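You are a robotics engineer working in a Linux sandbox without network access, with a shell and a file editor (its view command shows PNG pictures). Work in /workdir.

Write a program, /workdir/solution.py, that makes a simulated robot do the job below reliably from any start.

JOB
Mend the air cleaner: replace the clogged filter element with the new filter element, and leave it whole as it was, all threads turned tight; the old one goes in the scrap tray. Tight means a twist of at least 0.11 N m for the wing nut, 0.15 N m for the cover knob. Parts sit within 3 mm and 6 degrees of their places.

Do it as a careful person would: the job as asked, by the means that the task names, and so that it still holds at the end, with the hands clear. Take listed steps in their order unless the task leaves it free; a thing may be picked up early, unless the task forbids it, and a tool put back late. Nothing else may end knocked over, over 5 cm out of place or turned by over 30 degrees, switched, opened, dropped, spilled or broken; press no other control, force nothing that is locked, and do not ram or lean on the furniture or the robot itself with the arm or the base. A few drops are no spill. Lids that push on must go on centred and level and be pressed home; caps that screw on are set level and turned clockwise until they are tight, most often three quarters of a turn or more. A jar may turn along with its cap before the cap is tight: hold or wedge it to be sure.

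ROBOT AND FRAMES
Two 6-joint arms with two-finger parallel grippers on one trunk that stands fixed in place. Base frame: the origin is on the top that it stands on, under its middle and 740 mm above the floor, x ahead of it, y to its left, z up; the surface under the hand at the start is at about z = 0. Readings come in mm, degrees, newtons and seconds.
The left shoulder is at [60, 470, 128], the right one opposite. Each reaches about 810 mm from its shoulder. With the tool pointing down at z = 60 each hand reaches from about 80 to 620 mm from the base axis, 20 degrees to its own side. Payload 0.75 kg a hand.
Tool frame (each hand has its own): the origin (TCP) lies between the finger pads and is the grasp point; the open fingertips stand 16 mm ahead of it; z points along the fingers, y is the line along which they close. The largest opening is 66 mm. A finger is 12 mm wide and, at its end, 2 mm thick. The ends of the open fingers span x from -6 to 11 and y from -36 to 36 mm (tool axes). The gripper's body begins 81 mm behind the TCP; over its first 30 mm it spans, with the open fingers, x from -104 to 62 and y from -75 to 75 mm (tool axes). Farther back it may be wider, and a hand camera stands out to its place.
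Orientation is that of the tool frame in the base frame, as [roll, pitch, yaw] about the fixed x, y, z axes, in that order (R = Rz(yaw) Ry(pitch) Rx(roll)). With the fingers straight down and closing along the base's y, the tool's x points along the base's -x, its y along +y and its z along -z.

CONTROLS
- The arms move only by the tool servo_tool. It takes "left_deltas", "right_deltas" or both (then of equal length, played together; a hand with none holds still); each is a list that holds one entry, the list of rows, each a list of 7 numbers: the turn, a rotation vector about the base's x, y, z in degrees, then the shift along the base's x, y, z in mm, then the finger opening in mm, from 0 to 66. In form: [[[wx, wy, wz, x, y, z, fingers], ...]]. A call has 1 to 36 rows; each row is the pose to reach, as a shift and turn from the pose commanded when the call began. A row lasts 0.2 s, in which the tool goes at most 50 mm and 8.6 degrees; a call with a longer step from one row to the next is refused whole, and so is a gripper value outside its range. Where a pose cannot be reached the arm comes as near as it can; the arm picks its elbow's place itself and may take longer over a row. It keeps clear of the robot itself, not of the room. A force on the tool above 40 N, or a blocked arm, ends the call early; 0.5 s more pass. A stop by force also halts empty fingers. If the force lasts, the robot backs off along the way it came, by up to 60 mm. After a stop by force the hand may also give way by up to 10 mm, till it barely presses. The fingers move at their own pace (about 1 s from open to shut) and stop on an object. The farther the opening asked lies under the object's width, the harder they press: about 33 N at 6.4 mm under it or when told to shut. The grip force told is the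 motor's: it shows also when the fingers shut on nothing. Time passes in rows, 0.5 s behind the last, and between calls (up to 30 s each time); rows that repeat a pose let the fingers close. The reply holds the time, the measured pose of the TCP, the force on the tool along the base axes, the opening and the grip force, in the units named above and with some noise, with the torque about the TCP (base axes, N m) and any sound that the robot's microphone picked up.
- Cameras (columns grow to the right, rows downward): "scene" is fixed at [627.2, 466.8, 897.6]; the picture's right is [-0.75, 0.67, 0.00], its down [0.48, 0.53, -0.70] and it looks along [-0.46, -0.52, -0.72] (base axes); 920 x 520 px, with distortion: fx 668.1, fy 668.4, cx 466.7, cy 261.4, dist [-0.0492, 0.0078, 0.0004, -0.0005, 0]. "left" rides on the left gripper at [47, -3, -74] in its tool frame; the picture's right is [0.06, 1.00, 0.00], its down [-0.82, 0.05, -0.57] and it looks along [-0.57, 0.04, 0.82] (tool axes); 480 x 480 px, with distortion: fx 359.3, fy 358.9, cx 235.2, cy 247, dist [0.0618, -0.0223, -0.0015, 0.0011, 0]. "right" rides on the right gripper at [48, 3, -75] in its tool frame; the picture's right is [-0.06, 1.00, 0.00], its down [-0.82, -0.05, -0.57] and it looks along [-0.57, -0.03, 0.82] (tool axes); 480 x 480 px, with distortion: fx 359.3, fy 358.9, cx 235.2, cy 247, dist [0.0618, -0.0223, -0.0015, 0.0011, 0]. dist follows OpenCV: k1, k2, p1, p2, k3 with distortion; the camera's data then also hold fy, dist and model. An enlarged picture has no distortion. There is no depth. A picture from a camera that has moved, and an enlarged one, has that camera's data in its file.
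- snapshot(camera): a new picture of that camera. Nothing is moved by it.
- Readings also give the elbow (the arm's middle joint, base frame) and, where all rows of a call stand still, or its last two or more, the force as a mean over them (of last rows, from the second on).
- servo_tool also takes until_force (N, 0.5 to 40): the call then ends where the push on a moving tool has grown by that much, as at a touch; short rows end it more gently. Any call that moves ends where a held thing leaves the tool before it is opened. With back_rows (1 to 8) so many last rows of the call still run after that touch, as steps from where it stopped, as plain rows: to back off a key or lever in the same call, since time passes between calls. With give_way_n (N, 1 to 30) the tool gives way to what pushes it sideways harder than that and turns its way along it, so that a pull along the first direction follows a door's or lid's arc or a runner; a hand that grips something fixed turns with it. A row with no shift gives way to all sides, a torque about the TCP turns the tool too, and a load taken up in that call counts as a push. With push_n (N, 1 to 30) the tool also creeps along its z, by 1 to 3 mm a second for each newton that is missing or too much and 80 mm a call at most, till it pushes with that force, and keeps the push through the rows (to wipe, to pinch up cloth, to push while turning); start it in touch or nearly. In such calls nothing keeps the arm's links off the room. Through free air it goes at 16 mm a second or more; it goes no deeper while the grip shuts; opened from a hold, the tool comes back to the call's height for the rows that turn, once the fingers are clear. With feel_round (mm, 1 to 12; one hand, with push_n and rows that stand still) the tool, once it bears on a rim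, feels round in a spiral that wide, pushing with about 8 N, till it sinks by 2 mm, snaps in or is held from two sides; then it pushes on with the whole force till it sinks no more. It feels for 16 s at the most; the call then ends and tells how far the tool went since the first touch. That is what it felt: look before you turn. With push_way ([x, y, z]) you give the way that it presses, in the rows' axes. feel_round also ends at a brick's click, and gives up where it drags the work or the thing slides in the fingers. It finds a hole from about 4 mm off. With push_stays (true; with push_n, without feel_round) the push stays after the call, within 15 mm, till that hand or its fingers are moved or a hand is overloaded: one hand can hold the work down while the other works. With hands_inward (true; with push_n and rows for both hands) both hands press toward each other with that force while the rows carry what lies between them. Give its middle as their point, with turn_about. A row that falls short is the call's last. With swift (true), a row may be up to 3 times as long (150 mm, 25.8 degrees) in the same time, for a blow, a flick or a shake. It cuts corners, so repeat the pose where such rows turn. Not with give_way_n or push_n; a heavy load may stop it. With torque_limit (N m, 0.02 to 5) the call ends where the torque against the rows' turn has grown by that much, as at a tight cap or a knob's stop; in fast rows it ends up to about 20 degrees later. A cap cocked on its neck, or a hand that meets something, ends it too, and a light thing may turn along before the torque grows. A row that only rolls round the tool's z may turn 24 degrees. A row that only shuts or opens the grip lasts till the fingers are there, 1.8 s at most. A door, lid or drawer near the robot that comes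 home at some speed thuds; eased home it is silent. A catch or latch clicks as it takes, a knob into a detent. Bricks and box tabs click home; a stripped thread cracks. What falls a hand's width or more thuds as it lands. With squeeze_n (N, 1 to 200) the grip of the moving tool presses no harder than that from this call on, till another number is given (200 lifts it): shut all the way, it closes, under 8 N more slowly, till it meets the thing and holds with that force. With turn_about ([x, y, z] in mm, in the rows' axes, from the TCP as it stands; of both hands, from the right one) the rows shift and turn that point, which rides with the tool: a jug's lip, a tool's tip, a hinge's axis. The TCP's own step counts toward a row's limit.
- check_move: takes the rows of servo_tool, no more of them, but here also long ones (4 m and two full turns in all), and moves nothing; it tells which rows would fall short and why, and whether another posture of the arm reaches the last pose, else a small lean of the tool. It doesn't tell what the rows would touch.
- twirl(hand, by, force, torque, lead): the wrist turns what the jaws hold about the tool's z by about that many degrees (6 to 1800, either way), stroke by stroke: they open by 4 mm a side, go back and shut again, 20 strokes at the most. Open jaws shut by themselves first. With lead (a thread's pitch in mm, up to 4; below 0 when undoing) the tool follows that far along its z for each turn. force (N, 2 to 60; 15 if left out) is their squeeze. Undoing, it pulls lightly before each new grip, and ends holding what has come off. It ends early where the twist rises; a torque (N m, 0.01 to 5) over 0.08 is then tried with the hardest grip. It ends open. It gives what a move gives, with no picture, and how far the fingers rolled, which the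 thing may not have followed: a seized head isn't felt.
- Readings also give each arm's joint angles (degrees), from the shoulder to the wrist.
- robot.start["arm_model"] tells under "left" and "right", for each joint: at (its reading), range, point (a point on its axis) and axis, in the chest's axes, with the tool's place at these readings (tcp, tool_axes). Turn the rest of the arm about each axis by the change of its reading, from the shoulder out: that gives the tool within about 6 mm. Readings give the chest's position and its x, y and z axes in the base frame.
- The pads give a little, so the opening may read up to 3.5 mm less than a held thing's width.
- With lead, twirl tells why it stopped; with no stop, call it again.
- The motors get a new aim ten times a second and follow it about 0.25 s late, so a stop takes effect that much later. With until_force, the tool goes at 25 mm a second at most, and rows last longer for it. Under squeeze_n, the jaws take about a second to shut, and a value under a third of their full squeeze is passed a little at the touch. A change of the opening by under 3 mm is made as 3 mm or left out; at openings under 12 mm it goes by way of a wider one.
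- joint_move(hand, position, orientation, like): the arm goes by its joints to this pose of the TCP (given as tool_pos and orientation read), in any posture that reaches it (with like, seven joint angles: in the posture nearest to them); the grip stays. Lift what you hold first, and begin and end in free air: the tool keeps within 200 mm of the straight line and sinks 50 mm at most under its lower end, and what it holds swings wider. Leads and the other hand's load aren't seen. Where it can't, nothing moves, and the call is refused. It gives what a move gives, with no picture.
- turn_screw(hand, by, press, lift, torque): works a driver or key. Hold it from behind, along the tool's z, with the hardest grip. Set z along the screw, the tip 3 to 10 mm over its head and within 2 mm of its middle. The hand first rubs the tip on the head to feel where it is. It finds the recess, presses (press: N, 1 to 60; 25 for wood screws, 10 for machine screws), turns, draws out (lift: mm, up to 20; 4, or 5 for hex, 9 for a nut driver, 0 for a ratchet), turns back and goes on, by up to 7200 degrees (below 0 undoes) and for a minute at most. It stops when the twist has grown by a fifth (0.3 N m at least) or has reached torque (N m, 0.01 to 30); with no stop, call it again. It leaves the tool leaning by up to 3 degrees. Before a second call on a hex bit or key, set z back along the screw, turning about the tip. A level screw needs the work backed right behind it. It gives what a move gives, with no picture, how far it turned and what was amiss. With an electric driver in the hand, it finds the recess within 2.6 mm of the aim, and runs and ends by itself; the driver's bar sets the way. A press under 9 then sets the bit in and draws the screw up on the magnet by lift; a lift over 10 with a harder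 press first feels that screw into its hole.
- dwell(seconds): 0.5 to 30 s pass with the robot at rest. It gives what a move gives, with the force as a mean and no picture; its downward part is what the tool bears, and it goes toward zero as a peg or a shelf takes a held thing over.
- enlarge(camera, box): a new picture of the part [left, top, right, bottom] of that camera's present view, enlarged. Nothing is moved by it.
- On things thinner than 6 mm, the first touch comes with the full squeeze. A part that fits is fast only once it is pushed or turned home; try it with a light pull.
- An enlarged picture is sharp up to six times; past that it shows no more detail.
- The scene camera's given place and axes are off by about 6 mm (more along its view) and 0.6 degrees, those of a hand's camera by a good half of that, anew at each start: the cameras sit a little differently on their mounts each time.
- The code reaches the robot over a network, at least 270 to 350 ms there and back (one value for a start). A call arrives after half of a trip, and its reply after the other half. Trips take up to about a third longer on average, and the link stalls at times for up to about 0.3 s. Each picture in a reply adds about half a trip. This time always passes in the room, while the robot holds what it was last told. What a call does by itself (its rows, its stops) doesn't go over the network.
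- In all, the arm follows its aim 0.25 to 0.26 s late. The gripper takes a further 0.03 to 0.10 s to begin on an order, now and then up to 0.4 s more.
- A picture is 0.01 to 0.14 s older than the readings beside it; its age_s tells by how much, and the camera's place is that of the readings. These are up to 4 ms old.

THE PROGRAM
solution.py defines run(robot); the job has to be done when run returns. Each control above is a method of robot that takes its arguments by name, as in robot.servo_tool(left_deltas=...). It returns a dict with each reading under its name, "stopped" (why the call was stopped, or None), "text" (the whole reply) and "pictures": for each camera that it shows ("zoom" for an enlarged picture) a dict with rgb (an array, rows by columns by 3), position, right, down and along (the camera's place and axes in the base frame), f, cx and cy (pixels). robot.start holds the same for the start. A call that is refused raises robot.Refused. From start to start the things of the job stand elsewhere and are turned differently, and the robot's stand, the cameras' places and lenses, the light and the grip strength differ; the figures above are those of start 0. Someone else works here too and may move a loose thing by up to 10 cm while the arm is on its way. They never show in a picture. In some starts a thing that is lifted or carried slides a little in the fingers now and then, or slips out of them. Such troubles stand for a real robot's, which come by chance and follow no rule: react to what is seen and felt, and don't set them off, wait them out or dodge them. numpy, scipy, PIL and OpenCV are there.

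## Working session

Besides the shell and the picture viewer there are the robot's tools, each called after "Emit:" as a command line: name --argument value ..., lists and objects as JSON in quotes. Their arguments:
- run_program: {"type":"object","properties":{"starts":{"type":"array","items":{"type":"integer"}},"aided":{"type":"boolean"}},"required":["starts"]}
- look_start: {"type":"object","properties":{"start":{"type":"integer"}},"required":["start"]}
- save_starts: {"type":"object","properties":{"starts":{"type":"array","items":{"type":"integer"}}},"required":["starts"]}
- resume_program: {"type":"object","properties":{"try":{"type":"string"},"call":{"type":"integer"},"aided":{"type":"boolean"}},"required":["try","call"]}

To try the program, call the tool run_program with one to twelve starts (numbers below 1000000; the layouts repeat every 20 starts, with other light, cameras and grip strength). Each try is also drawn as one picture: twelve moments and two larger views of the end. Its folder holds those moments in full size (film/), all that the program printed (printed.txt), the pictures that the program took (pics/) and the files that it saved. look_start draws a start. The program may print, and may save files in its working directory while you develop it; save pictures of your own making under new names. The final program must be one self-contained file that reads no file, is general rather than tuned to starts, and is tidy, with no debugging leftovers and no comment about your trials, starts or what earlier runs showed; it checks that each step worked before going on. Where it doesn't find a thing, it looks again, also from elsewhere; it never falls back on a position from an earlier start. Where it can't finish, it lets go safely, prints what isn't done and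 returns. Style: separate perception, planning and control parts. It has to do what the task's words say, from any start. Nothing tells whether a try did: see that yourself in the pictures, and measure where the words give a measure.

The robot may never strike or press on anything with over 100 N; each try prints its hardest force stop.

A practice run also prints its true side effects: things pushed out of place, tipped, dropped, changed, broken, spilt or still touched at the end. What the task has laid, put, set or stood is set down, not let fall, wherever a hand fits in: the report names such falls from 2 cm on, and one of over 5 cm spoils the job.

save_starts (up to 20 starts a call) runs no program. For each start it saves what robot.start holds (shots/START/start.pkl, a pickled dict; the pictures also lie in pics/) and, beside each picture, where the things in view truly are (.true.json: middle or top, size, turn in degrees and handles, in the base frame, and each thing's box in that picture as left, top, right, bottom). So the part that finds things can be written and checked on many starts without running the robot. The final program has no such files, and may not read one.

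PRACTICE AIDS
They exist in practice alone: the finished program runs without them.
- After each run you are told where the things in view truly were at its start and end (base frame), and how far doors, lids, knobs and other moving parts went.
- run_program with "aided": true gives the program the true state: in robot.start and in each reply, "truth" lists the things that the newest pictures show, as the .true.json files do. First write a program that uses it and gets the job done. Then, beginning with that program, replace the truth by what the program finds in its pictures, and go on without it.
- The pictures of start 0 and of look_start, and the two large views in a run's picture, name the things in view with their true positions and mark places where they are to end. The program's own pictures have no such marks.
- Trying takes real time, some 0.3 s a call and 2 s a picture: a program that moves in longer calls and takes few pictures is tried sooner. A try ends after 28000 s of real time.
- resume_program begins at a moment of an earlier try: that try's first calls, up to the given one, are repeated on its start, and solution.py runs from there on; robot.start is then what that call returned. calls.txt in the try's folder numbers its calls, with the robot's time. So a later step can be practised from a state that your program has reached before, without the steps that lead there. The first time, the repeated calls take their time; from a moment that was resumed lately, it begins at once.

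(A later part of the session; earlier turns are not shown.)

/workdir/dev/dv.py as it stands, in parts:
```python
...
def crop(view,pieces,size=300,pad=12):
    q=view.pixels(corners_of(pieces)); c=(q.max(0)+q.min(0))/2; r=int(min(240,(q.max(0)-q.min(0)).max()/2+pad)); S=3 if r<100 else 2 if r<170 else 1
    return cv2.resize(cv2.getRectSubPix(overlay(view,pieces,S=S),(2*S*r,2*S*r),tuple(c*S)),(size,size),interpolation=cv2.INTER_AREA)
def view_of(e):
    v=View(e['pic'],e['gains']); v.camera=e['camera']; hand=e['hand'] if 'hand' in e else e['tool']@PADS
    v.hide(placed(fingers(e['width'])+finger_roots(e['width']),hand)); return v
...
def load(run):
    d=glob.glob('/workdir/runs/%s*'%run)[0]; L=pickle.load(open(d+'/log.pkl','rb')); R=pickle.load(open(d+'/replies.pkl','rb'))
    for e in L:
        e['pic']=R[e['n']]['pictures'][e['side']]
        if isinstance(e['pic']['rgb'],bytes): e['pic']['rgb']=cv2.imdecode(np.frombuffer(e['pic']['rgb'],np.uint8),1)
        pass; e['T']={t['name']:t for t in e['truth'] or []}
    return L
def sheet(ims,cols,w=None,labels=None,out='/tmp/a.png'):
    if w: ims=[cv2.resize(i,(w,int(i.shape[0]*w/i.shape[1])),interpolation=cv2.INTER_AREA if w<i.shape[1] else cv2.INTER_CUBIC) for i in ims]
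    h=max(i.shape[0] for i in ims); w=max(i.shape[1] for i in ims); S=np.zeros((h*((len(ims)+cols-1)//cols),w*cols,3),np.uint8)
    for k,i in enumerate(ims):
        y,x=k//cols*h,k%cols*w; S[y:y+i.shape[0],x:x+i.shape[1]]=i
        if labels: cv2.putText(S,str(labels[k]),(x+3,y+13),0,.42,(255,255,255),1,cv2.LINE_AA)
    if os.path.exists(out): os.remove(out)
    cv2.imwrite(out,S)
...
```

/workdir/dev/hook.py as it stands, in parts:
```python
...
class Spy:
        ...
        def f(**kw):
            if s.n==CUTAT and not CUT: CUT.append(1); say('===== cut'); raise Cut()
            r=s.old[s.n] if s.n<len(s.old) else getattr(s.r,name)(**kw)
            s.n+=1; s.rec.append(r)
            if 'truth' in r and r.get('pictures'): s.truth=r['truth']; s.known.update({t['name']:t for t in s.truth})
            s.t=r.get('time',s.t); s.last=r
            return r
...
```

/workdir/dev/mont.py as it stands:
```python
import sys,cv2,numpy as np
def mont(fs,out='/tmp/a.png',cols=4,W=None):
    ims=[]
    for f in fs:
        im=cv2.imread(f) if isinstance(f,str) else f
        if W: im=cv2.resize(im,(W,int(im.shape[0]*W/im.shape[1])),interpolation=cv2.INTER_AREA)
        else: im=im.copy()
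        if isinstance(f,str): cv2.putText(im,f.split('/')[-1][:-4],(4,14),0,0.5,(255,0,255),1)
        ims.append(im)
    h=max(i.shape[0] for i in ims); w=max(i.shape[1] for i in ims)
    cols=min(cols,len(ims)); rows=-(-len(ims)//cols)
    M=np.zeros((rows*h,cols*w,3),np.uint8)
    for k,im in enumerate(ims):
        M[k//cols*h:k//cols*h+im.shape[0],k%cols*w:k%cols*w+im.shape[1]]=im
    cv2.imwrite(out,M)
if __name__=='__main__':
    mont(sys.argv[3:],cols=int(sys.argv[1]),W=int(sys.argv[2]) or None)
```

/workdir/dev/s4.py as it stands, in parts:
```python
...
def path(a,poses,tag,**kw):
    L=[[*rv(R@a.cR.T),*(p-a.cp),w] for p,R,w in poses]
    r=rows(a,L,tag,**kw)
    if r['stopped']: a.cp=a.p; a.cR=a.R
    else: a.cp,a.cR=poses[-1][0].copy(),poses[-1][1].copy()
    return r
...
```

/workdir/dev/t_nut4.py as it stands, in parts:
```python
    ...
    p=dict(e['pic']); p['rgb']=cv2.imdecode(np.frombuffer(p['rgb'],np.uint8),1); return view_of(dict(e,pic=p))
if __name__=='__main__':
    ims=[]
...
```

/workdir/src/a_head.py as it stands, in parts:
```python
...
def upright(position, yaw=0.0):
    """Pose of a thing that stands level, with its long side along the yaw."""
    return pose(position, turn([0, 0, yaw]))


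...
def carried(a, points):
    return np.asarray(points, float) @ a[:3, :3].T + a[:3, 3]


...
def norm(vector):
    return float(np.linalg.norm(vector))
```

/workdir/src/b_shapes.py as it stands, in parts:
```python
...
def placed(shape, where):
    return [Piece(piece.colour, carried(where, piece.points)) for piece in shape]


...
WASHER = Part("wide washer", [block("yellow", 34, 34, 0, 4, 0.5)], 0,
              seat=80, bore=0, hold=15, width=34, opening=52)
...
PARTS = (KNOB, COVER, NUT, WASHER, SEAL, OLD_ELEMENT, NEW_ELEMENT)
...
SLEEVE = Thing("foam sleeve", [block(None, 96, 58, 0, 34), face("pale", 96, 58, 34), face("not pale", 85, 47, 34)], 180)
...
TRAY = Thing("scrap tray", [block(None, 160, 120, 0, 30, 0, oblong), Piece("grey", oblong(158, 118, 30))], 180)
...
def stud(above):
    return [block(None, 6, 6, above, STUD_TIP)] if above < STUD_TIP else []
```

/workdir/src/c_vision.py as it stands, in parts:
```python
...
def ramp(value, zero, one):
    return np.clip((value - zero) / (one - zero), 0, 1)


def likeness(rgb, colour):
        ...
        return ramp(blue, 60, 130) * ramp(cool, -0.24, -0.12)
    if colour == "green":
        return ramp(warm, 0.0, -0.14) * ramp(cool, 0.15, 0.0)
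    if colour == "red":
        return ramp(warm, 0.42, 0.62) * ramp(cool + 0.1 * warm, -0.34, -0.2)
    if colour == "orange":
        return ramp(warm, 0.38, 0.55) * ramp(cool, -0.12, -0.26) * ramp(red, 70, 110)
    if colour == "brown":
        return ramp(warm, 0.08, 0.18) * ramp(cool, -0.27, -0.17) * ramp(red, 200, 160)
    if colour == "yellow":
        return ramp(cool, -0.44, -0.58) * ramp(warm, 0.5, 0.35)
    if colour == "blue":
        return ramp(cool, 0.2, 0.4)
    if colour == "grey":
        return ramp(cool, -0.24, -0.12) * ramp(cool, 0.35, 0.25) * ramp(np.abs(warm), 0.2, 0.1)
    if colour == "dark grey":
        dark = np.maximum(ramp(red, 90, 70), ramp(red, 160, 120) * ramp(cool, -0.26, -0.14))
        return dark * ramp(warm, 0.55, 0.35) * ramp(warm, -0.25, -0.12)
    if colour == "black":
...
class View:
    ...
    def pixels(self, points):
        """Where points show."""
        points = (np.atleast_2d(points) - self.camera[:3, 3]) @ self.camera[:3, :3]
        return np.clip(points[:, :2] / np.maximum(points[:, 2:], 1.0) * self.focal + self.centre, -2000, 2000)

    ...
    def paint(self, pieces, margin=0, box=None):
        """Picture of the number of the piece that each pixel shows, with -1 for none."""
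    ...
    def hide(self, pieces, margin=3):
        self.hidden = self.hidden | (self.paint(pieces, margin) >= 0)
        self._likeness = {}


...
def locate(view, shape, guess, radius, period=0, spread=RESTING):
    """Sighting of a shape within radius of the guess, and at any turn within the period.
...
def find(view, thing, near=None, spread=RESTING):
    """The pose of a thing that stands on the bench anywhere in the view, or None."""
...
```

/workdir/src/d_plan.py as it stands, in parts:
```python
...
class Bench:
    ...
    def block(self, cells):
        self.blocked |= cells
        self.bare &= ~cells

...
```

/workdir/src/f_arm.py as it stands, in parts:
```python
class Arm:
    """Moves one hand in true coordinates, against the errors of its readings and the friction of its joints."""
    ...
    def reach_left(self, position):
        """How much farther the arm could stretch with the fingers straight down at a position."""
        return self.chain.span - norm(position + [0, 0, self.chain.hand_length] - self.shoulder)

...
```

View /tmp/a.png

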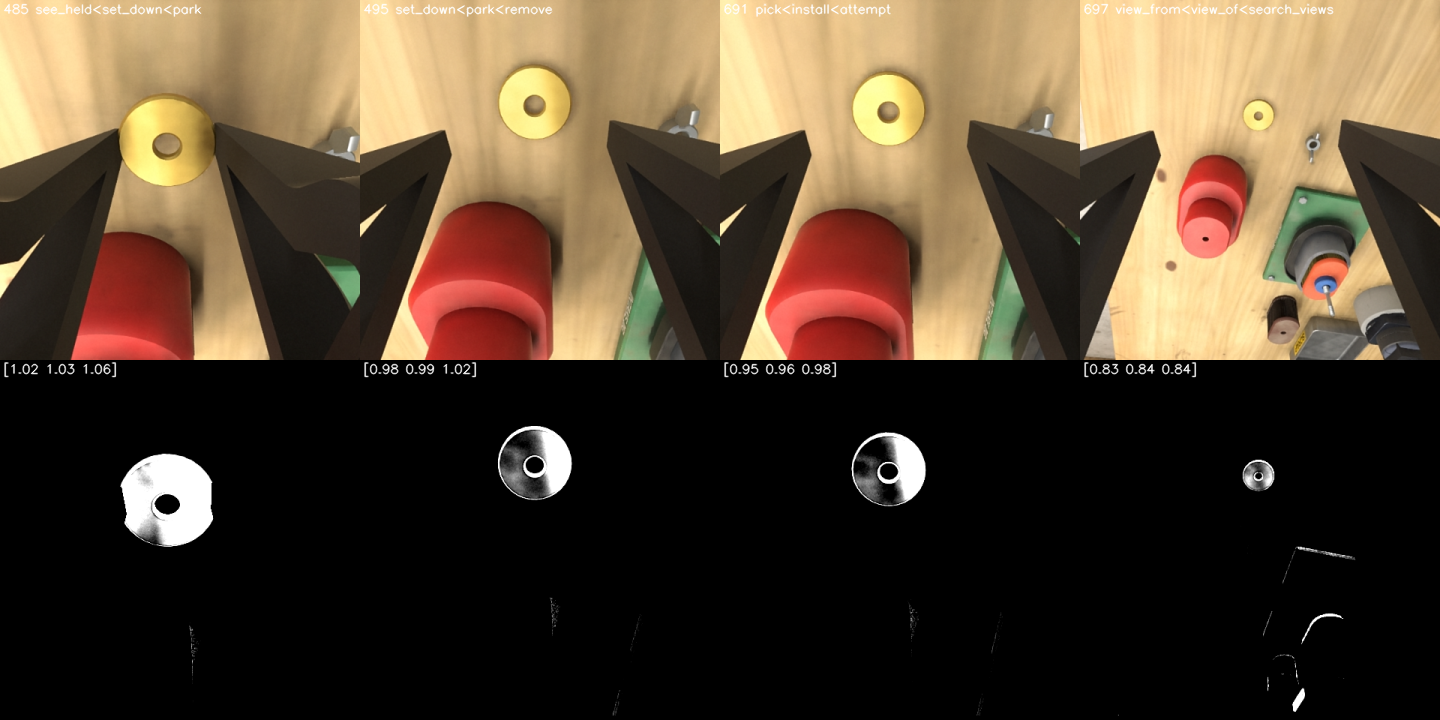

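```bash
cd /workdir/dev; cat > t_marg.py <<'EOF'
from dv import *
from collections import defaultdict
D=defaultdict(list)
for d in sorted(glob.glob('/workdir/runs/03[5-9]_start*')+glob.glob('/workdir/runs/04*_start*')):
    if not os.path.exists(d+'/log.pkl'): continue
    for e in pickle.load(open(d+'/log.pkl','rb')):
        by=e['by'].split('<')[0]
        if by in('view_from',) and 'calibrate' not in e['by']: continue
        if e['seen']:
            name,g,P,(c,s),a,k=e['seen'][-1] if by=='see_held' else e['seen'][0]
            if c>.3: D[name,by].append((c,s,os.path.basename(d),e['n']))
for k,v in sorted(D.items()):
    A=np.array([x[:2] for x in v]); i,j=A.argmin(0)
    print('%-24s %-12s n%4d c'%(*k,len(v)),np.percentile(A[:,0],[0,5,50]),v[i][2:],' s',np.percentile(A[:,1],[0,5,50]),v[j][2:])
EOF
python t_marg.py; cd ..; awk '/^[0-9]+ t/{n=$1} n>=1210 && n<=1226 || n>=1345 && n<=1378' runs/038_start116/dev.txt | cut -c1-170
```

```text
clogged filter element   pick         n  74 c [0.61 0.68 0.74] ('038_start102', 1266)  s [0.65 0.72 0.88] ('038_start111', 1177)
clogged filter element   see_held     n  67 c [0.52 0.65 0.71] ('038_start117', 638)  s [0.58 0.68 0.91] ('037_start12', 1206)
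clogged filter element   see_on_stud  n  72 c [0.74 0.78 0.83] ('038_start113', 576)  s [0.7  0.84 0.92] ('036_start12', 522)
clogged filter element   set_down     n  68 c [0.56 0.69 0.74] ('038_start102', 1283)  s [0.37 0.82 0.91] ('037_start3', 1260)
cover                    pick         n  62 c [0.92 0.96 0.97] ('037_start10', 966)  s [0.77 0.79 0.92] ('037_start3', 1045)
cover                    see_held     n  99 c [0.92 0.95 0.97] ('038_start113', 238)  s [0.64 0.75 0.84] ('038_start113', 238)
cover                    see_on_stud  n  72 c [0.95 0.95 0.98] ('036_start10', 198)  s [0.71 0.77 0.85] ('035_start11', 200)
cover                    set_down     n  36 c [0.95 0.97 0.98] ('038_start114', 261)  s [0.9  0.92 1.  ] ('035_start12', 224)
cover knob               pick         n  62 c [0.83 0.89 0.94] ('037_start3', 1087)  s [0.77 0.81 0.93] ('036_start17', 1002)
cover knob               see_held     n  98 c [0.88 0.95 0.96] ('037_start1', 1026)  s [0.84 0.89 0.95] ('038_start107', 209)
cover knob               see_on_stud  n  36 c [0.93 0.93 0.94] ('035_start4', 98)  s [0.89 0.89 0.93] ('038_start113', 116)
cover knob               set_down     n  36 c [0.9  0.91 0.93] ('036_start4', 178)  s [0.87 0.91 0.96] ('038_start108', 202)
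foam sleeve              see_sleeve   n  81 c [0.42 0.42 0.59] ('035_start12', 607)  s [0.45 0.47 0.7 ] ('035_start12', 671)
new filter element       pick         n  84 c [0.92 0.94 0.97] ('036_start11', 543)  s [0.86 0.91 0.98] ('038_start116', 639)
new filter element       see_held     n 105 c [0.93 0.96 0.97] ('037_start19', 676)  s [0.88 0.89 0.99] ('036_start12', 609)
new filter element       set_down     n  10 c [0.96 0.96 0.97] ('036_start19', 724)  s [0.91 0.95 1.  ] ('036_start10', 682)
sealing washer           pick         n  64 c [0.75 0.8  0.88] ('036_start11', 587)  s [0.94 0.97 1.  ] ('036_start10', 1079)
sealing washer           see_held     n 145 c [0.72 0.84 0.88] ('038_start115', 742)  s [0.91 0.97 1.  ] ('038_start115', 742)
sealing washer           see_on_stud  n  74 c [0.79 0.82 0.91] ('038_start115', 531)  s [0.94 0.96 0.99] ('035_start11', 483)
sealing washer           set_down     n  36 c [0.72 0.75 0.88] ('035_start11', 507)  s [0.97 0.99 1.  ] ('038_start113', 553)
stack                    view_from    n 396 c [0.86 0.91 0.93] ('035_start9', 16)  s [0.64 0.7  0.82] ('038_start102', 39)
wide washer              pick         n  72 c [0.34 0.35 0.87] ('038_start114', 841)  s [0.76 0.78 0.97] ('038_start114', 841)
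wide washer              see_held     n 115 c [0.38 0.9  0.92] ('036_start10', 1443)  s [0.21 0.83 0.99] ('036_start10', 1436)
wide washer              see_on_stud  n  72 c [0.91 0.93 0.94] ('038_start114', 460)  s [0.93 0.94 1.  ] ('038_start115', 490)
wide washer              set_down     n  37 c [0.52 0.79 0.84] ('038_start114', 495)  s [0.91 0.91 0.98] ('035_start16', 466)
wing nut                 pick         n  64 c [0.71 0.77 0.81] ('038_start104', 794)  s [0.81 0.84 0.94] ('038_start104', 803)
wing nut                 see_held     n 104 c [0.44 0.75 0.84] ('036_start18', 1102)  s [0.37 0.77 0.9 ] ('036_start18', 1102)
wing nut                 see_on_stud  n 877 c [0.52 0.67 0.77] ('036_start6', 242)  s [0.5  0.7  0.82] ('036_start6', 242)
wing nut                 set_down     n  37 c [0.74 0.75 0.82] ('036_start18', 1156)  s [0.81 0.88 0.97] ('036_start18', 432)
1210 t1710 l travel<fly<view_from [ 76.8 311.8 220.5] h-78 tl0.3 lag [ 0.6 -0.3 -0.5] F [0 0 5] Tz 0.0 w 66.0  
SEE scrap tray find<take_stock c0.99 s0.94 v1.00 [ 93.8 246.3 -0.2] moved [ 2.7 -17. -0.2 0.1 0. 0.1] ERR [-1.4 0.7 -0.2] yaw -0.0 tilt 0.1/0
1213 t1715 l travel<fly<view_from [299.9 59.1 219.7] h-58 tl0.3 lag [ 1.7 -4.1 1.5] F [-8 14 -7] Tz -0.02 w 66.0  
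1216 t1719 l travel<fly<approach [337.4 3.2 118. ] h-91 tl0.4 lag [ 1.6 -3. 1.1] F [ 2 -2 4] Tz -0.01 w 66.0  
1217 t1720 l hover<approach<pick [339.2 1. 103.9] h-90 tl0.4 lag [ 1.1 -3.3 0.4] F [-10 15 -3] Tz -0.03 w 66.0  
1218 t1722 l hover<approach<pick [337.2 5.3 86.7] h-90 tl1.5 lag [ 0.9 -3.4 1.2] F [ 8 -12 3] Tz -0.02 w 66.0  
1219 t1722 l hover<approach<pick [340.7 -1.4 86.1] h-90 tl0.7 lag [ 0.8 -2.7 0.3] F [-3 7 0] Tz -0.01 w 66.0  
SEE clogged filter element see_on_bench<pick c0.77 s0.88 v0.82 [341. 2.5 -3.2] moved [ 1.1 3. -2.9 -0. 0. -0.5] ERR [ 1.2 1.4 -3.2] yaw -0.8 tilt 0.2/0
1222 t1726 l glide<pick<scrap [338.9 5.8 69. ] h-91 tl1.4 lag [ 0.4 -2. 0.6] F [ 4 -7 2] Tz 0.02 w 66.0  
1223 t1727 l glide<pick<scrap [338.6 7. 56.4] h-91 tl1.3 lag [ 0.8 -2.5 1.1] F [ 1 -1 3] Tz 0.06 w 66.0  
1224 t1728 l glide<pick<scrap [338.7 8.2 45.8] h-91 tl1.4 lag [ 0.5 -2. 0.8] F [ 3 -5 4] Tz -0.01 w 66.0  
SEE clogged filter element see_on_bench<pick c0.75 s0.71 v1.00 [341. 2.1 -3.4] moved [ 0.1 -0.4 -0.2 -0.2 0. -0.2] ERR [ 1.3 1.1 -3.4] yaw -1.0 tilt 0.4/0
!!! TROUBLE pick<scrap<attempt<att the clogged filter element has been moved
1346 t1917 l travel<fly<view_from [310.9 60.4 223. ] h-58 tl0.1 lag [-1.2 -0.7 -0.3] F [ 12 -17 6] Tz 0.01 w 66.0  
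SEE clogged filter element find<take_stock c0.67 s0.94 v1.00 [347.6 3.5 -0.5] moved [ 1.4 -2.4 -0.5 0.1 0. -0.6] ERR [ 0.8 1.4 -0.5] yaw -1.4 tilt 0.1/0
1349 t1922 l travel<fly<view_from [274.7 6.6 220.2] h13 tl0.5 lag [ 1.3 -3.7 0.9] F [-6 12 -5] Tz -0.02 w 66.0  
1352 t1928 l travel<fly<view_from [374.9 69.3 221.4] h-127 tl0.3 lag [ 1.3 -3.5 1.2] F [-3 6 -2] Tz 0.05 w 66.0  
1355 t1934 l travel<fly<view_from [154.6 390.4 297.8] h-121 tl0.4 lag [ 0.3 -0.1 -0.2] F [ 3 -2 4] Tz -0.01 w 66.0  
SEE scrap tray find<take_stock c0.99 s0.97 v1.00 [ 94.5 245.5 0.6] moved [ -3.5 -11.1 0.6 -0.3 -0. 0.1] ERR [-0.8 0. 0.6] yaw 0.1 tilt 0.3/0
1358 t1938 l travel<fly<view_from [ 80.6 311.6 220.8] h-78 tl0.2 lag [ 0.5 -0.2 -0.5] F [2 0 4] Tz -0.06 w 66.0  
SEE scrap tray find<take_stock c1.00 s0.94 v1.00 [ 93.8 245.9 0.1] moved [ 2.6 -16.8 0.1 0.1 0. -0.1] ERR [-1.4 0.4 0.1] yaw -0.0 tilt 0.1/0
1361 t1944 l travel<fly<view_from [308.8 61.9 220.1] h-57 tl0.2 lag [ 1.1 -3.1 1. ] F [-8 13 -7] Tz 0.0 w 66.0  
1364 t1948 l travel<fly<approach [346.1 4.9 120.3] h-93 tl0.5 lag [ 0.4 -1.1 0.1] F [ 2 -2 5] Tz 0.02 w 66.0  
1365 t1949 l hover<approach<pick [346.3 6.3 103.3] h-92 tl0.5 lag [ 0.6 -1.8 0.5] F [ 2 -4 5] Tz -0.02 w 66.0  
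1366 t1950 l hover<approach<pick [348. 3.3 96. ] h-92 tl0.6 lag [ 0.7 -3.1 1.5] F [ 2 -4 3] Tz -0.01 w 66.0  
1367 t1952 l hover<approach<pick [347.5 4.3 94.8] h-92 tl0.4 lag [ 0.7 -2.6 1.2] F [ 5 -8 3] Tz -0.03 w 66.0  
SEE clogged filter element see_on_bench<pick c0.75 s0.87 v0.95 [348.1 3.9 -3. ] moved [ 0.6 0.3 -2.6 0. 0. 0.6] ERR [ 1.3 1.7 -3. ] yaw -0.9 tilt 0.1/0
1370 t1954 l glide<pick<scrap [346.6 7.1 79.2] h-92 tl0.7 lag [ 0.6 -2.1 0.9] F [ 1 -3 3] Tz -0.02 w 66.0  
1371 t1956 l glide<pick<scrap [346.9 7.3 68.9] h-92 tl0.7 lag [ 0.8 -1.6 0.5] F [ 2 -3 4] Tz -0.03 w 66.0  
1372 t1957 l glide<pick<scrap [346.3 6.5 58.6] h-92 tl0.8 lag [ 0.3 -0.7 -0.2] F [ 2 -3 4] Tz -0.01 w 66.0  
1373 t1958 l glide<pick<scrap [347. 6.5 53.2] h-92 tl0.6 lag [ 0.2 -1. 0.1] F [ 3 -5 4] Tz 0.0 w 66.0  
1374 t1959 l glide<pick<scrap [346.9 6.3 49.4] h-92 tl0.6 lag [ 0.2 -0.6 -0.4] F [ 2 -3 4] Tz -0.03 w 66.0  
SEE clogged filter element see_on_bench<pick c0.75 s0.74 v1.00 [348.1 3.7 -3.2] moved [ 0. -0.2 -0.2 -0.2 0. -0.1] ERR [ 1.4 1.6 -3.2] yaw -0.9 tilt 0.1/0
1377 t1963 l grip<grasp<pick [346.9 6.4 47.7] h-92 tl0.6 lag [ 0.1 -0.9 -0.1] F [ 3 -5 6] Tz 0.02 w 44.4  
1378 t1964 l rise<pick<scrap [343.3 10.1 88.1] h-92 tl0.6 lag [-0.7 -3.4 1.2] F [ 1 -1 -7] Tz 0.0 w 44.4  
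```

```bash
cd /workdir/dev; cat > /tmp/e.py <<'EOF'
import sys; sys.path.insert(0,'/workdir/dev')
from dv import *
R=pickle.load(open('/workdir/runs/038_start116/replies.pkl','rb'))
for n in (1210,1213,1216,1217,1218,1219,1222,1223,1224):
    r=R[n]; print(n,r['left_joint angles'],r['left_tool_pos'],[l for l in r['text'].split('\n') if l and not l.startswith(('left_','right_','chest','time'))])
B=pickle.load(open('/workdir/runs/038_start116/bench.pkl','rb')); print(B['errors'])
class F: start=R[0]
for k,side in enumerate(('left','right')):
    a=Arm(F,side); a.errors=B['errors'][k]; print(side,a.shoulder,a.chain.span,a.chain.hand_length,[round(a.reach_left(np.array([341,2,z])),1) for z in (53,120,220)])
EOF
python /tmp/e.py; cd ..; for d in runs/03[78]_start*; do echo -n "$(basename $d) "; grep -m1 -A0 "SEE clogged filter element see_on_bench<pick" $d/dev.txt | cut -c1-200 | awk '{print $9,$10,$11,$12}' | tr '\n' ' '; grep "glide<pick<scrap" $d/dev.txt | tail -1 | cut -c1-100; done
```

```text
1210 [79.6, -38.6, 0.0, 125.0, 0.3, 95.3, 2.7] [86.8, 319.3, 218.9] ["left joints allow a turn about the tool's z of: [170.0, -170.0]"]
1213 [58.4, 26.1, 0.0, 54.3, 0.2, 101.4, 1.1] [307.8, 64.8, 221.5] ["left joints allow a turn about the tool's z of: [170.0, -170.0]"]
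1216 [58.3, 43.1, 0.0, 44.3, 0.3, 94.3, -31.3] [344.0, 7.9, 120.4] ["left joints allow a turn about the tool's z of: [140.0, -200.0]"]
1217 [58.3, 44.6, 0.0, 44.3, 0.1, 93.3, -30.9] [345.9, 5.7, 106.4] ["left joints allow a turn about the tool's z of: [140.0, -200.0]"]
1218 [58.3, 44.5, 0.0, 47.8, 0.0, 91.2, -30.9] [343.8, 10.1, 89.2] ["left joints allow a turn about the tool's z of: [140.0, -200.0]"]
1219 [58.3, 44.5, 0.0, 47.8, 0.1, 89.0, -30.9] [347.3, 3.4, 88.5] ["left joints allow a turn about the tool's z of: [140.0, -200.0]"]
1222 [58.3, 44.4, 0.0, 51.2, -0.5, 87.4, -31.1] [345.4, 10.6, 71.5] ["left joints allow a turn about the tool's z of: [140.0, -200.0]"]
1223 [58.3, 44.4, 0.0, 53.7, -0.6, 84.8, -31.3] [345.1, 11.9, 58.9] ["left joints allow a turn about the tool's z of: [140.0, -200.0]"]
1224 [58.3, 44.4, 0.0, 55.8, -0.8, 82.5, -31.3] [345.2, 13.2, 48.3] ["left joints allow a turn about the tool's z of: [140.0, -200.0]"]
[array([ -0.07,   0.59,  -0.9 ,  -0.36,  -1.46,  -1.16, -12.28,  -1.75,  -1.34,  -0.25,  -0.17,  -0.18,  -0.12]), array([ 0.97,  0.46, -0.12, -2.78,  1.07, -1.73,  0.5 , -2.36, -0.64,  0.49,  0.33,  0.06, -0.39])]
left [ 47.43 468.28 126.66] 605.86005106839 199.75096757077293 [40.6, 22.0, -18.2]
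right [  60.59 -472.33  127.36] 605.9266303172461 199.84764936289514 [40.8, 22.3, -17.9]
037_start0 [290.4 11.6 -3.2] moved 1169 t1645 l glide<pick<scrap [289.3 13.2 48.8] h-90 tl0.4 lag [-0.1 -0.4 -0.2] F [ 1 -3 4] Tz -0.01
037_start1 [208.7 61.6 -0.1] moved 1163 t1690 l glide<pick<scrap [208.9 62.9 53.5] h-91 tl0.3 lag [ 0. -0.3 -0.1] F [ 1 -1 3] Tz -0.05 
037_start10 [347.6 0. 0.5] moved 1170 t1733 r glide<pick<scrap [347.6 -0.4 54.3] h90 tl0.3 lag [-0.4 0.2 -0.6] F [-1 -1 3] Tz 0.0 w 6
037_start12 [351.6 -5.3 -1.3] moved 1196 t1747 r glide<pick<scrap [351.2 -6.2 47.3] h90 tl3.4 lag [-1.1 0.5 -0.7] F [ -8 -14 -1] Tz -0.0
037_start18 [189.3 -60.5 -1.6] moved 1221 t1809 r glide<pick<scrap [189. -59.9 51.7] h90 tl0.7 lag [-0.5 0.1 0.2] F [0 3 4] Tz 0.03 w 66.
037_start19 [339.1 -1.9 -1.3] moved 1239 t1821 r glide<pick<scrap [338.8 -2.3 52.8] h90 tl0.4 lag [-0.4 -0.2 -0.1] F [1 2 4] Tz 0.02 w 6
037_start3 [269.1 17.1 -0.6] moved 1290 t1882 r glide<pick<scrap [ 93.5 -322.1 51.5] h81 tl0.1 lag [-0.3 0.3 -0.3] F [-1 1 5] Tz -0.11 
037_start6 [339.6 -12.8 -3.6] moved 1173 t1712 r glide<pick<scrap [340.4 -14.3 50.4] h89 tl1.4 lag [-0. -0.6 0.1] F [2 3 4] Tz -0.03 w 6
038_start102 [162.6 61.4 0.7] moved 1264 t1790 l glide<pick<scrap [163. 61.3 54.5] h-90 tl1.8 lag [-0.2 -0.1 -0.1] F [ 0 -2 5] Tz 0.04 w
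038_start104 [310.3 -3.9 -2.1] moved 1221 t1708 r glide<pick<scrap [309.8 -5.8 49. ] h90 tl2.1 lag [-0.1 -0.5 -0.1] F [1 1 4] Tz 0.03 w 6
038_start105 [292. 13.2 -2.4] moved 1222 t1762 l glide<pick<scrap [291.4 13.8 50.4] h-90 tl0.5 lag [-0.2 -0.2 -0.2] F [ 2 -2 4] Tz 0.02 
038_start107 [360.3 -2.3 -0.4] moved 1178 t1694 r glide<pick<scrap [359.6 -3.1 52.1] h91 tl0.8 lag [-0.2 -0.5 0.1] F [2 3 4] Tz 0.0 w 65.
038_start108 [350.5 -2.7 -1.3] moved 1215 t1710 r glide<pick<scrap [350.2 -3.3 51.1] h91 tl0.2 lag [-0.1 -0.5 0.1] F [2 2 4] Tz -0.02 w 6
038_start109 [299.3 -2.4 -1.4] moved 1200 t1752 r glide<pick<scrap [299. -3.2 47.7] h90 tl3.1 lag [-1.3 1.1 -1.1] F [ -5 -11 0] Tz 0.01 w
038_start111 [361. 3.8 -3.5] moved 1175 t1748 l glide<pick<scrap [360.2 4.3 48.6] h-90 tl0.3 lag [-0.2 -0.6 0.1] F [ 2 -4 3] Tz -0.01 w
038_start113 [240. -0.2 -0.6] moved 1211 t1693 r glide<pick<scrap [238.8 -74.7 50.2] h90 tl1.2 lag [-0.9 0.6 -0.1] F [ 0 -2 2] Tz 0.01 w
038_start114 038_start115 [349.1 -4.1 -1.1] moved 1256 t1796 r glide<pick<scrap [349.6 -4.6 52.4] h90 tl1.2 lag [-0.5 -0.2 -0. ] F [3 5 4] Tz -0.02 w 
038_start116 [341. 2.5 -3.2] moved 1374 t1959 l glide<pick<scrap [346.9 6.3 49.4] h-92 tl0.6 lag [ 0.2 -0.6 -0.4] F [ 2 -3 4] Tz -0.03 
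038_start117 [250.2 -3.2 -1.3] moved 1279 t1869 r glide<pick<scrap [249.2 -5.6 52.1] h91 tl0.7 lag [ 0. -0.5 -0.4] F [1 4 4] Tz 0.01 w 66
```

```bash
cd /workdir/dev; cat > t_col.py <<'EOF'
from dv import *
TH={t.name:t for t in (*PARTS,SLEEVE,TRAY)}
items=[]
for d in sorted(glob.glob('/workdir/runs/03[5-9]_start*')+glob.glob('/workdir/runs/04*_start*')):
    if not os.path.exists(d+'/replies.pkl'): continue
    L=pickle.load(open(d+'/log.pkl','rb')); R=pickle.load(open(d+'/replies.pkl','rb'))
    for e in L:
        if any(x[0] in('wide washer','clogged filter element','foam sleeve') and min(x[3])>.3 for x in e['seen']):
            e['pic']=R[e['n']]['pictures'][e['side']]; e['run']=os.path.basename(d); e['T']={t['name']:t for t in e['truth'] or []}; items.append(e)
pickle.dump(items,open('/tmp/cols.pkl','wb')); print(len(items))
EOF
python t_col.py; cat > t_col2.py <<'EOF'
from dv import *
TH={t.name:t for t in (*PARTS,SLEEVE,TRAY)}
I=pickle.load(open('/tmp/cols.pkl','rb'))
def V(e):
    p=dict(e['pic']); p['rgb']=cv2.imdecode(np.frombuffer(p['rgb'],np.uint8),1); return view_of(dict(e,pic=p))
if __name__=='__main__':
  rng=np.random.default_rng(0); S={}
  for k,e in enumerate(I):
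    v=None
    for name,g,P,cs,a,kw in e['seen']:
        if name not in('wide washer','clogged filter element') or cs[1]<.7 or name not in e['T']: continue
        if norm(carried(e['frame'],e['T'][name]['centre'])[:2]-P[:2,3])>15: continue
        v=v or V(e); sh=placed(TH[name].shape,P); c=v.paint(sh)
        ins=cv2.erode((c==len(sh)-1).astype(np.uint8),np.ones((5,5)))>0
        hole=v.paint(placed([block(None,14,14,0,TH[name].height+(40 if P[2,3]>20 else 0))],P))>=0
        ins&=~v.hidden&~hole
        ring=(cv2.dilate((c>=0).astype(np.uint8),np.ones((25,25)))>0)&~(cv2.dilate((c>=0).astype(np.uint8),np.ones((7,7)))>0)&~v.hidden
        if ins.sum()<30: continue
        pi=v.rgb[ins]; po=v.rgb[ring]
        S.setdefault(name,[]).append((k,P[2,3],pi[rng.integers(len(pi),size=150)],po[rng.integers(len(po),size=150)])); break
  pickle.dump(S,open('/tmp/px.pkl','wb'))
  ims=[]
  for name in S:
    for xi,yi,xr,yr in ((0,1,(-.15,.55),(-1.3,.15)),(2,1,(0,300),(-1.3,.15))):
        im=np.full((450,450,3),255,np.uint8)
        for j,col in ((3,(200,120,0)),(2,(0,0,220))):
            p=np.vstack([s[j] for s in S[name] if j==2 or s[1]<40])+4; f=np.c_[np.log(p[:,0]/p[:,1]),np.log(np.maximum(p[:,2],1)/p[:,1]),p[:,1]]
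            H=np.histogram2d(f[:,yi],f[:,xi],450,[yr,xr])[0][::-1]; a=np.clip(cv2.GaussianBlur(H,(0,0),1)/1.0,0,1)[...,None]**.7*.8
            im=(im*(1-a)+np.array(col)*a).astype(np.uint8)
        for y in np.arange(-1.2,.11,.1): Y=int(450-(y-yr[0])/(yr[1]-yr[0])*450); cv2.line(im,(0,Y),(450,Y),(200,200,200)); cv2.putText(im,'%.1f'%y,(0,Y),0,.35,(0,0,0))
        for x in (np.arange(-.1,.51,.1) if xi==0 else range(50,300,50)): X=int((x-xr[0])/(xr[1]-xr[0])*450); cv2.line(im,(X,0),(X,450),(200,200,200)); cv2.putText(im,'%.1f'%x,(X,445),0,.35,(0,0,0))
        cv2.putText(im,name+(' warm/cool' if xi==0 else ' green/cool'),(40,12),0,.45,(0,0,0)); ims.append(im)
  sheet(ims,2)
EOF
python t_col2.py
```

```text
950
```

View /tmp/a.png

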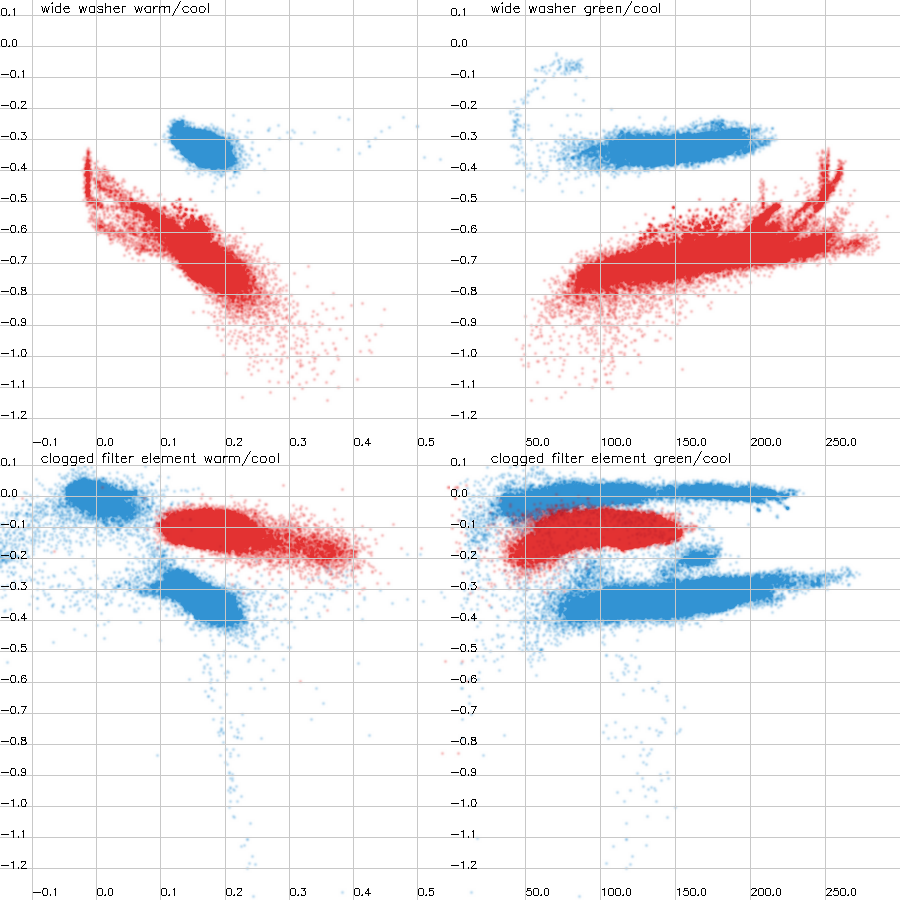

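```bash
cd /workdir/dev; cat > t_col3.py <<'EOF'
import t_col2, dv
from t_col2 import *
from collections import defaultdict
old=dv.likeness
def new(rgb,colour):
    if colour not in('yellow','brown'): return old(rgb,colour)
    red,green,blue=np.moveaxis(np.maximum(rgb,0)+4.0,-1,0); warm,cool=np.log(red/green),np.log(blue/green)
    if colour=='yellow': return ramp(cool+1.3*warm,-0.22,-0.32)*ramp(cool,-0.22,-0.32)*ramp(np.abs(warm-0.2),0.32,0.25)
    return ramp(warm,0.06,0.12)*ramp(cool+0.3*warm,-0.21,-0.14)*ramp(red,210,180)
if sys.argv[1]=='new': dv.likeness=new
D=defaultdict(list)
for k,e in enumerate(I):
    by=e['by'].split('<')[0]
    X=[x for x in e['seen'] if x[0] in('wide washer','clogged filter element') and x[0] in e['T'] and norm(carried(e['frame'],e['T'][x[0]]['centre'])[:2]-x[2][:2,3])<20 and min(x[3])>.3]
    if not X: continue
    name,g,P,cs,a,kw=X[-1]; v=V(e)
    ax=e['T'].get('foam sleeve')
    if P[2,3]>22 and ax and norm(carried(e['frame'],ax['centre'])[:2]-P[:2,3])<10: v.hide(placed(stud(P[2,3]+TH[name].height),upright([*carried(e['frame'],ax['centre'])[:2],0])))
    r=locate(v,TH[name].shape,g,*a,**kw)
    D[name,by].append((r.contrast,r.support,norm((r.pose-P)[:2,3]),k))
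for k,v in sorted(D.items()):
    A=np.array(v); print('%-24s %-12s n%4d c'%(*k,len(v)),np.percentile(A[:,0],[0,5,50]),' s',np.percentile(A[:,1],[0,5,50]),'moved',np.percentile(A[:,2],[50,95,100]),A[A[:,:2].argmin(0),3])
EOF
python t_col3.py old > /tmp/o.txt & python t_col3.py new > /tmp/n.txt; wait; cat /tmp/o.txt; echo; cat /tmp/n.txt
```

```text
clogged filter element   pick         n  74 c [0.61 0.68 0.74]  s [0.65 0.72 0.88] moved [0. 0. 0.] [680. 792.]
clogged filter element   see_held     n  67 c [0.52 0.65 0.71]  s [0.58 0.68 0.91] moved [0. 0. 0.] [937. 578.]
clogged filter element   see_on_stud  n  72 c [0.74 0.78 0.83]  s [0.7  0.84 0.92] moved [0.   0.   0.01] [800. 341.]
clogged filter element   set_down     n  68 c [0.56 0.69 0.75]  s [0.79 0.82 0.91] moved [0. 0. 0.] [682. 638.]
clogged filter element   view_from    n  55 c [0.62 0.64 0.72]  s [0.72 0.74 0.88] moved [0. 0. 0.] [ 50. 811.]
wide washer              pick         n  73 c [0.35 0.35 0.87]  s [0.75 0.77 0.97] moved [0. 0. 0.] [839. 852.]
wide washer              see_held     n 113 c [0.85 0.9  0.92]  s [0.8  0.86 0.98] moved [0.   0.02 0.05] [312. 299.]
wide washer              see_on_stud  n  72 c [0.92 0.93 0.94]  s [0.93 0.94 1.  ] moved [0. 0. 0.] [817. 874.]
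wide washer              set_down     n  37 c [0.52 0.79 0.84]  s [0.91 0.91 0.98] moved [0. 0. 0.] [820. 164.]
wide washer              view_from    n 128 c [0.32 0.35 0.88]  s [0.45 0.59 0.89] moved [0.   0.   0.01] [289. 269.]

clogged filter element   pick         n  74 c [0.9  0.94 0.96]  s [0.84 0.87 0.93] moved [0.04 1.55 1.86] [636. 641.]
clogged filter element   see_held     n  67 c [0.88 0.94 0.96]  s [0.61 0.71 0.86] moved [0.02 0.07 0.25] [256. 256.]
clogged filter element   see_on_stud  n  72 c [0.93 0.95 0.97]  s [0.76 0.84 0.94] moved [0.05 0.35 0.5 ] [546. 433.]
clogged filter element   set_down     n  68 c [0.85 0.95 0.97]  s [0.82 0.84 0.91] moved [0.03 0.1  2.42] [257. 784.]
clogged filter element   view_from    n  55 c [0.92 0.92 0.94]  s [0.56 0.64 0.81] moved [0.3  1.47 1.6 ] [11. 57.]
wide washer              pick         n  73 c [0.8  0.82 0.87]  s [0.83 0.88 0.97] moved [0.18 0.62 0.93] [514. 769.]
wide washer              see_held     n 113 c [0.83 0.89 0.92]  s [0.78 0.84 0.95] moved [0.12 0.61 1.01] [311. 312.]
wide washer              see_on_stud  n  72 c [0.94 0.94 0.95]  s [0.92 0.94 1.  ] moved [0.08 0.26 0.33] [181. 760.]
wide washer              set_down     n  37 c [0.83 0.83 0.85]  s [0.88 0.92 0.98] moved [0.12 0.53 0.68] [486. 704.]
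wide washer              view_from    n 128 c [0.49 0.55 0.9 ]  s [0.55 0.58 0.89] moved [0.17 2.34 3.44] [843. 830.]
```

```bash
cd /workdir/dev; sed -i 's/return ramp(warm,0.06,0.12)\*ramp(cool+0.3\*warm,-0.21,-0.14)\*ramp(red,210,180)/return ramp(warm,0.06,0.12)*ramp(warm,0.62,0.48)*ramp(cool+0.3*warm,-0.21,-0.14)*ramp(red,210,180)/; s/D\[name,by\].append((r.contrast,r.support,norm((r.pose-P)\[:2,3\]),k))/err=carried(inverse(e["frame"]),carried(r.pose,[0,0,TH[name].height\/2]))-e["T"][name]["centre"]; D[name,by].append((r.contrast,r.support,norm(err[:2]),k,err[2]))/; s/A\[A\[:,:2\].argmin(0),3\])/A[A[:,:2].argmin(0),3],"z",np.percentile(A[:,4],[0,50,100]))/' t_col3.py; python t_col3.py old > /tmp/o.txt & python t_col3.py new > /tmp/n.txt; wait; grep clog /tmp/o.txt; echo; cat /tmp/n.txt
cat > /tmp/e.py <<'EOF'
import sys; sys.path.insert(0,'/workdir/dev')
from t_col2 import *
ims=[]
for k in (843,830,289,269):
    e=I[k]; v=V(e); P=[x for x in e['seen'] if x[0]=='wide washer'][-1][2]; ims.append(crop(v,placed(WASHER.shape,P),300,20)); x,y=v.pixels(P[:3,3]+[8,0,4])[0].astype(int); print(e['run'],v.rgb[y,x],v.gains)
sheet(ims,4)
EOF
python /tmp/e.py
```

```text
clogged filter element   pick         n  74 c [0.61 0.68 0.74]  s [0.65 0.72 0.88] moved [2.09 4.45 4.84] [680. 792.] z [-4.7  -2.25  0.72]
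clogged filter element   see_held     n  67 c [0.52 0.65 0.71]  s [0.58 0.68 0.91] moved [1.51 5.   6.46] [937. 578.] z [-2.4  -0.76  2.56]
clogged filter element   see_on_stud  n  72 c [0.74 0.78 0.83]  s [0.7  0.84 0.92] moved [1.99 2.48 3.07] [800. 341.] z [-1.5  -0.13  2.27]
clogged filter element   set_down     n  68 c [0.56 0.69 0.75]  s [0.79 0.82 0.91] moved [1.5  4.5  6.18] [682. 638.] z [-2.11  0.03  1.97]
clogged filter element   view_from    n  55 c [0.62 0.64 0.72]  s [0.72 0.74 0.88] moved [1.69 3.28 5.98] [ 50. 811.] z [-0.7   0.35  1.5 ]

clogged filter element   pick         n  74 c [0.9  0.94 0.96]  s [0.84 0.87 0.93] moved [2.41 4.42 4.88] [636. 641.] z [-4.69 -1.39  0.64]
clogged filter element   see_held     n  67 c [0.88 0.94 0.96]  s [0.61 0.71 0.86] moved [1.62 5.   6.44] [256. 256.] z [-2.29 -0.75  2.72]
clogged filter element   see_on_stud  n  72 c [0.93 0.95 0.97]  s [0.8  0.83 0.94] moved [1.98 2.54 3.11] [546. 131.] z [-1.48 -0.11  2.2 ]
clogged filter element   set_down     n  68 c [0.85 0.95 0.96]  s [0.82 0.84 0.91] moved [1.5  4.51 6.17] [257. 784.] z [-1.58  0.07  1.95]
clogged filter element   view_from    n  55 c [0.91 0.92 0.94]  s [0.6  0.67 0.84] moved [2.12 3.47 6.08] [ 15. 893.] z [-0.23  0.46  1.7 ]
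wide washer              pick         n  73 c [0.8  0.82 0.87]  s [0.83 0.88 0.97] moved [1.57 3.81 5.15] [514. 769.] z [-3.31 -1.12  1.94]
wide washer              see_held     n 113 c [0.83 0.89 0.92]  s [0.78 0.84 0.95] moved [1.63 3.28 4.84] [311. 312.] z [-4.8   0.15  3.6 ]
wide washer              see_on_stud  n  72 c [0.94 0.94 0.95]  s [0.92 0.94 1.  ] moved [1.14 1.76 2.13] [181. 760.] z [-1.54 -0.41  1.29]
wide washer              set_down     n  37 c [0.83 0.83 0.85]  s [0.88 0.92 0.98] moved [1.23 3.05 4.59] [486. 704.] z [-3.05 -1.69 -0.25]
wide washer              view_from    n 128 c [0.49 0.55 0.9 ]  s [0.55 0.58 0.89] moved [ 1.94 15.03 18.84] [843. 830.] z [-2.6  -0.06  0.3 ]
038_start114 [130.43 100.08  23.97] [0.95 0.91 0.91]
038_start114 [89.31 67.6  22.29] [0.95 0.91 0.91]
036_start10 [82.53 67.04 34.97] [0.85 0.89 0.93]
036_start10 [82.57 67.51 32.12] [0.92 0.96 1.01]
```

View /tmp/a.png

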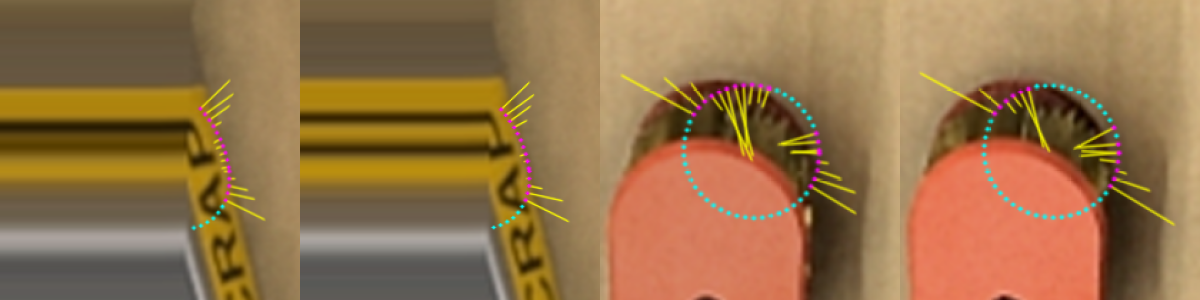

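```bash
cd /workdir; python - <<'EOF'
p='src/c_vision.py'; s=open(p).read()
s=s.replace("""        return ramp(warm, 0.08, 0.18) * ramp(cool, -0.27, -0.17) * ramp(red, 200, 160)""",
"""        return ramp(np.abs(warm - 0.31), 0.25, 0.19) * ramp(cool + 0.3 * warm, -0.21, -0.14) * ramp(red, 210, 180)""")
s=s.replace("""        return ramp(cool, -0.44, -0.58) * ramp(warm, 0.5, 0.35)""",
"""        return ramp(cool + 1.3 * np.maximum(warm, 0), -0.22, -0.32) * ramp(np.abs(warm - 0.2), 0.32, 0.25)""")
open(p,'w').write(s)
EOF
cd dev; python t_col3.py old; cat > /tmp/e.py <<'EOF'
import sys; sys.path.insert(0,'/workdir/dev')
from t_col2 import *
ims=[]
for k in (843,830):
    e=I[k]; v=V(e); t=e['T']['wide washer']; P=upright(carried(e['frame'],t['centre'])-[0,0,2]); r=locate(v,WASHER.shape,P,20); print(r[1:],find(v,WASHER,P) is not None)
    ims.append(cv2.resize(np.clip(v.rgb,0,255).astype(np.uint8)[:,:,::-1],(300,300))); ims.append(crop(v,placed(WASHER.shape,r.pose),300,20))
sheet(ims,4)
EOF
python /tmp/e.py
```

```text
clogged filter element   pick         n  74 c [0.9  0.94 0.96]  s [0.84 0.87 0.93] moved [2.41 4.42 4.88] [636. 641.] z [-4.69 -1.39  0.64]
clogged filter element   see_held     n  67 c [0.88 0.94 0.96]  s [0.61 0.71 0.86] moved [1.62 5.   6.44] [256. 256.] z [-2.29 -0.75  2.72]
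clogged filter element   see_on_stud  n  72 c [0.93 0.95 0.97]  s [0.77 0.83 0.93] moved [1.99 2.56 3.11] [263. 100.] z [-1.46 -0.13  2.2 ]
clogged filter element   set_down     n  68 c [0.85 0.95 0.96]  s [0.82 0.84 0.91] moved [1.5  4.51 6.17] [257. 784.] z [-1.58  0.07  1.95]
clogged filter element   view_from    n  55 c [0.91 0.92 0.94]  s [0.6  0.67 0.84] moved [2.14 3.33 6.4 ] [ 15. 893.] z [-0.23  0.46  1.7 ]
wide washer              pick         n  73 c [0.8  0.82 0.87]  s [0.83 0.88 0.97] moved [1.57 3.81 5.15] [514. 769.] z [-3.31 -1.12  1.94]
wide washer              see_held     n 113 c [0.81 0.89 0.92]  s [0.78 0.84 0.95] moved [1.63 3.28 4.84] [311. 312.] z [-4.8   0.15  3.6 ]
wide washer              see_on_stud  n  72 c [0.94 0.94 0.95]  s [0.92 0.94 1.  ] moved [1.14 1.76 2.13] [181. 760.] z [-1.54 -0.41  1.29]
wide washer              set_down     n  37 c [0.83 0.83 0.85]  s [0.88 0.92 0.98] moved [1.23 3.05 4.59] [486. 704.] z [-3.05 -1.69 -0.25]
wide washer              view_from    n 128 c [0.49 0.55 0.9 ]  s [0.55 0.58 0.89] moved [ 1.94 15.03 18.84] [843. 830.] z [-2.6  -0.06  0.3 ]
(0.4961709011806531, 0.5517241379310345, 1.0) False
(0.5067327698664879, 0.5517241379310345, 1.0) False
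```

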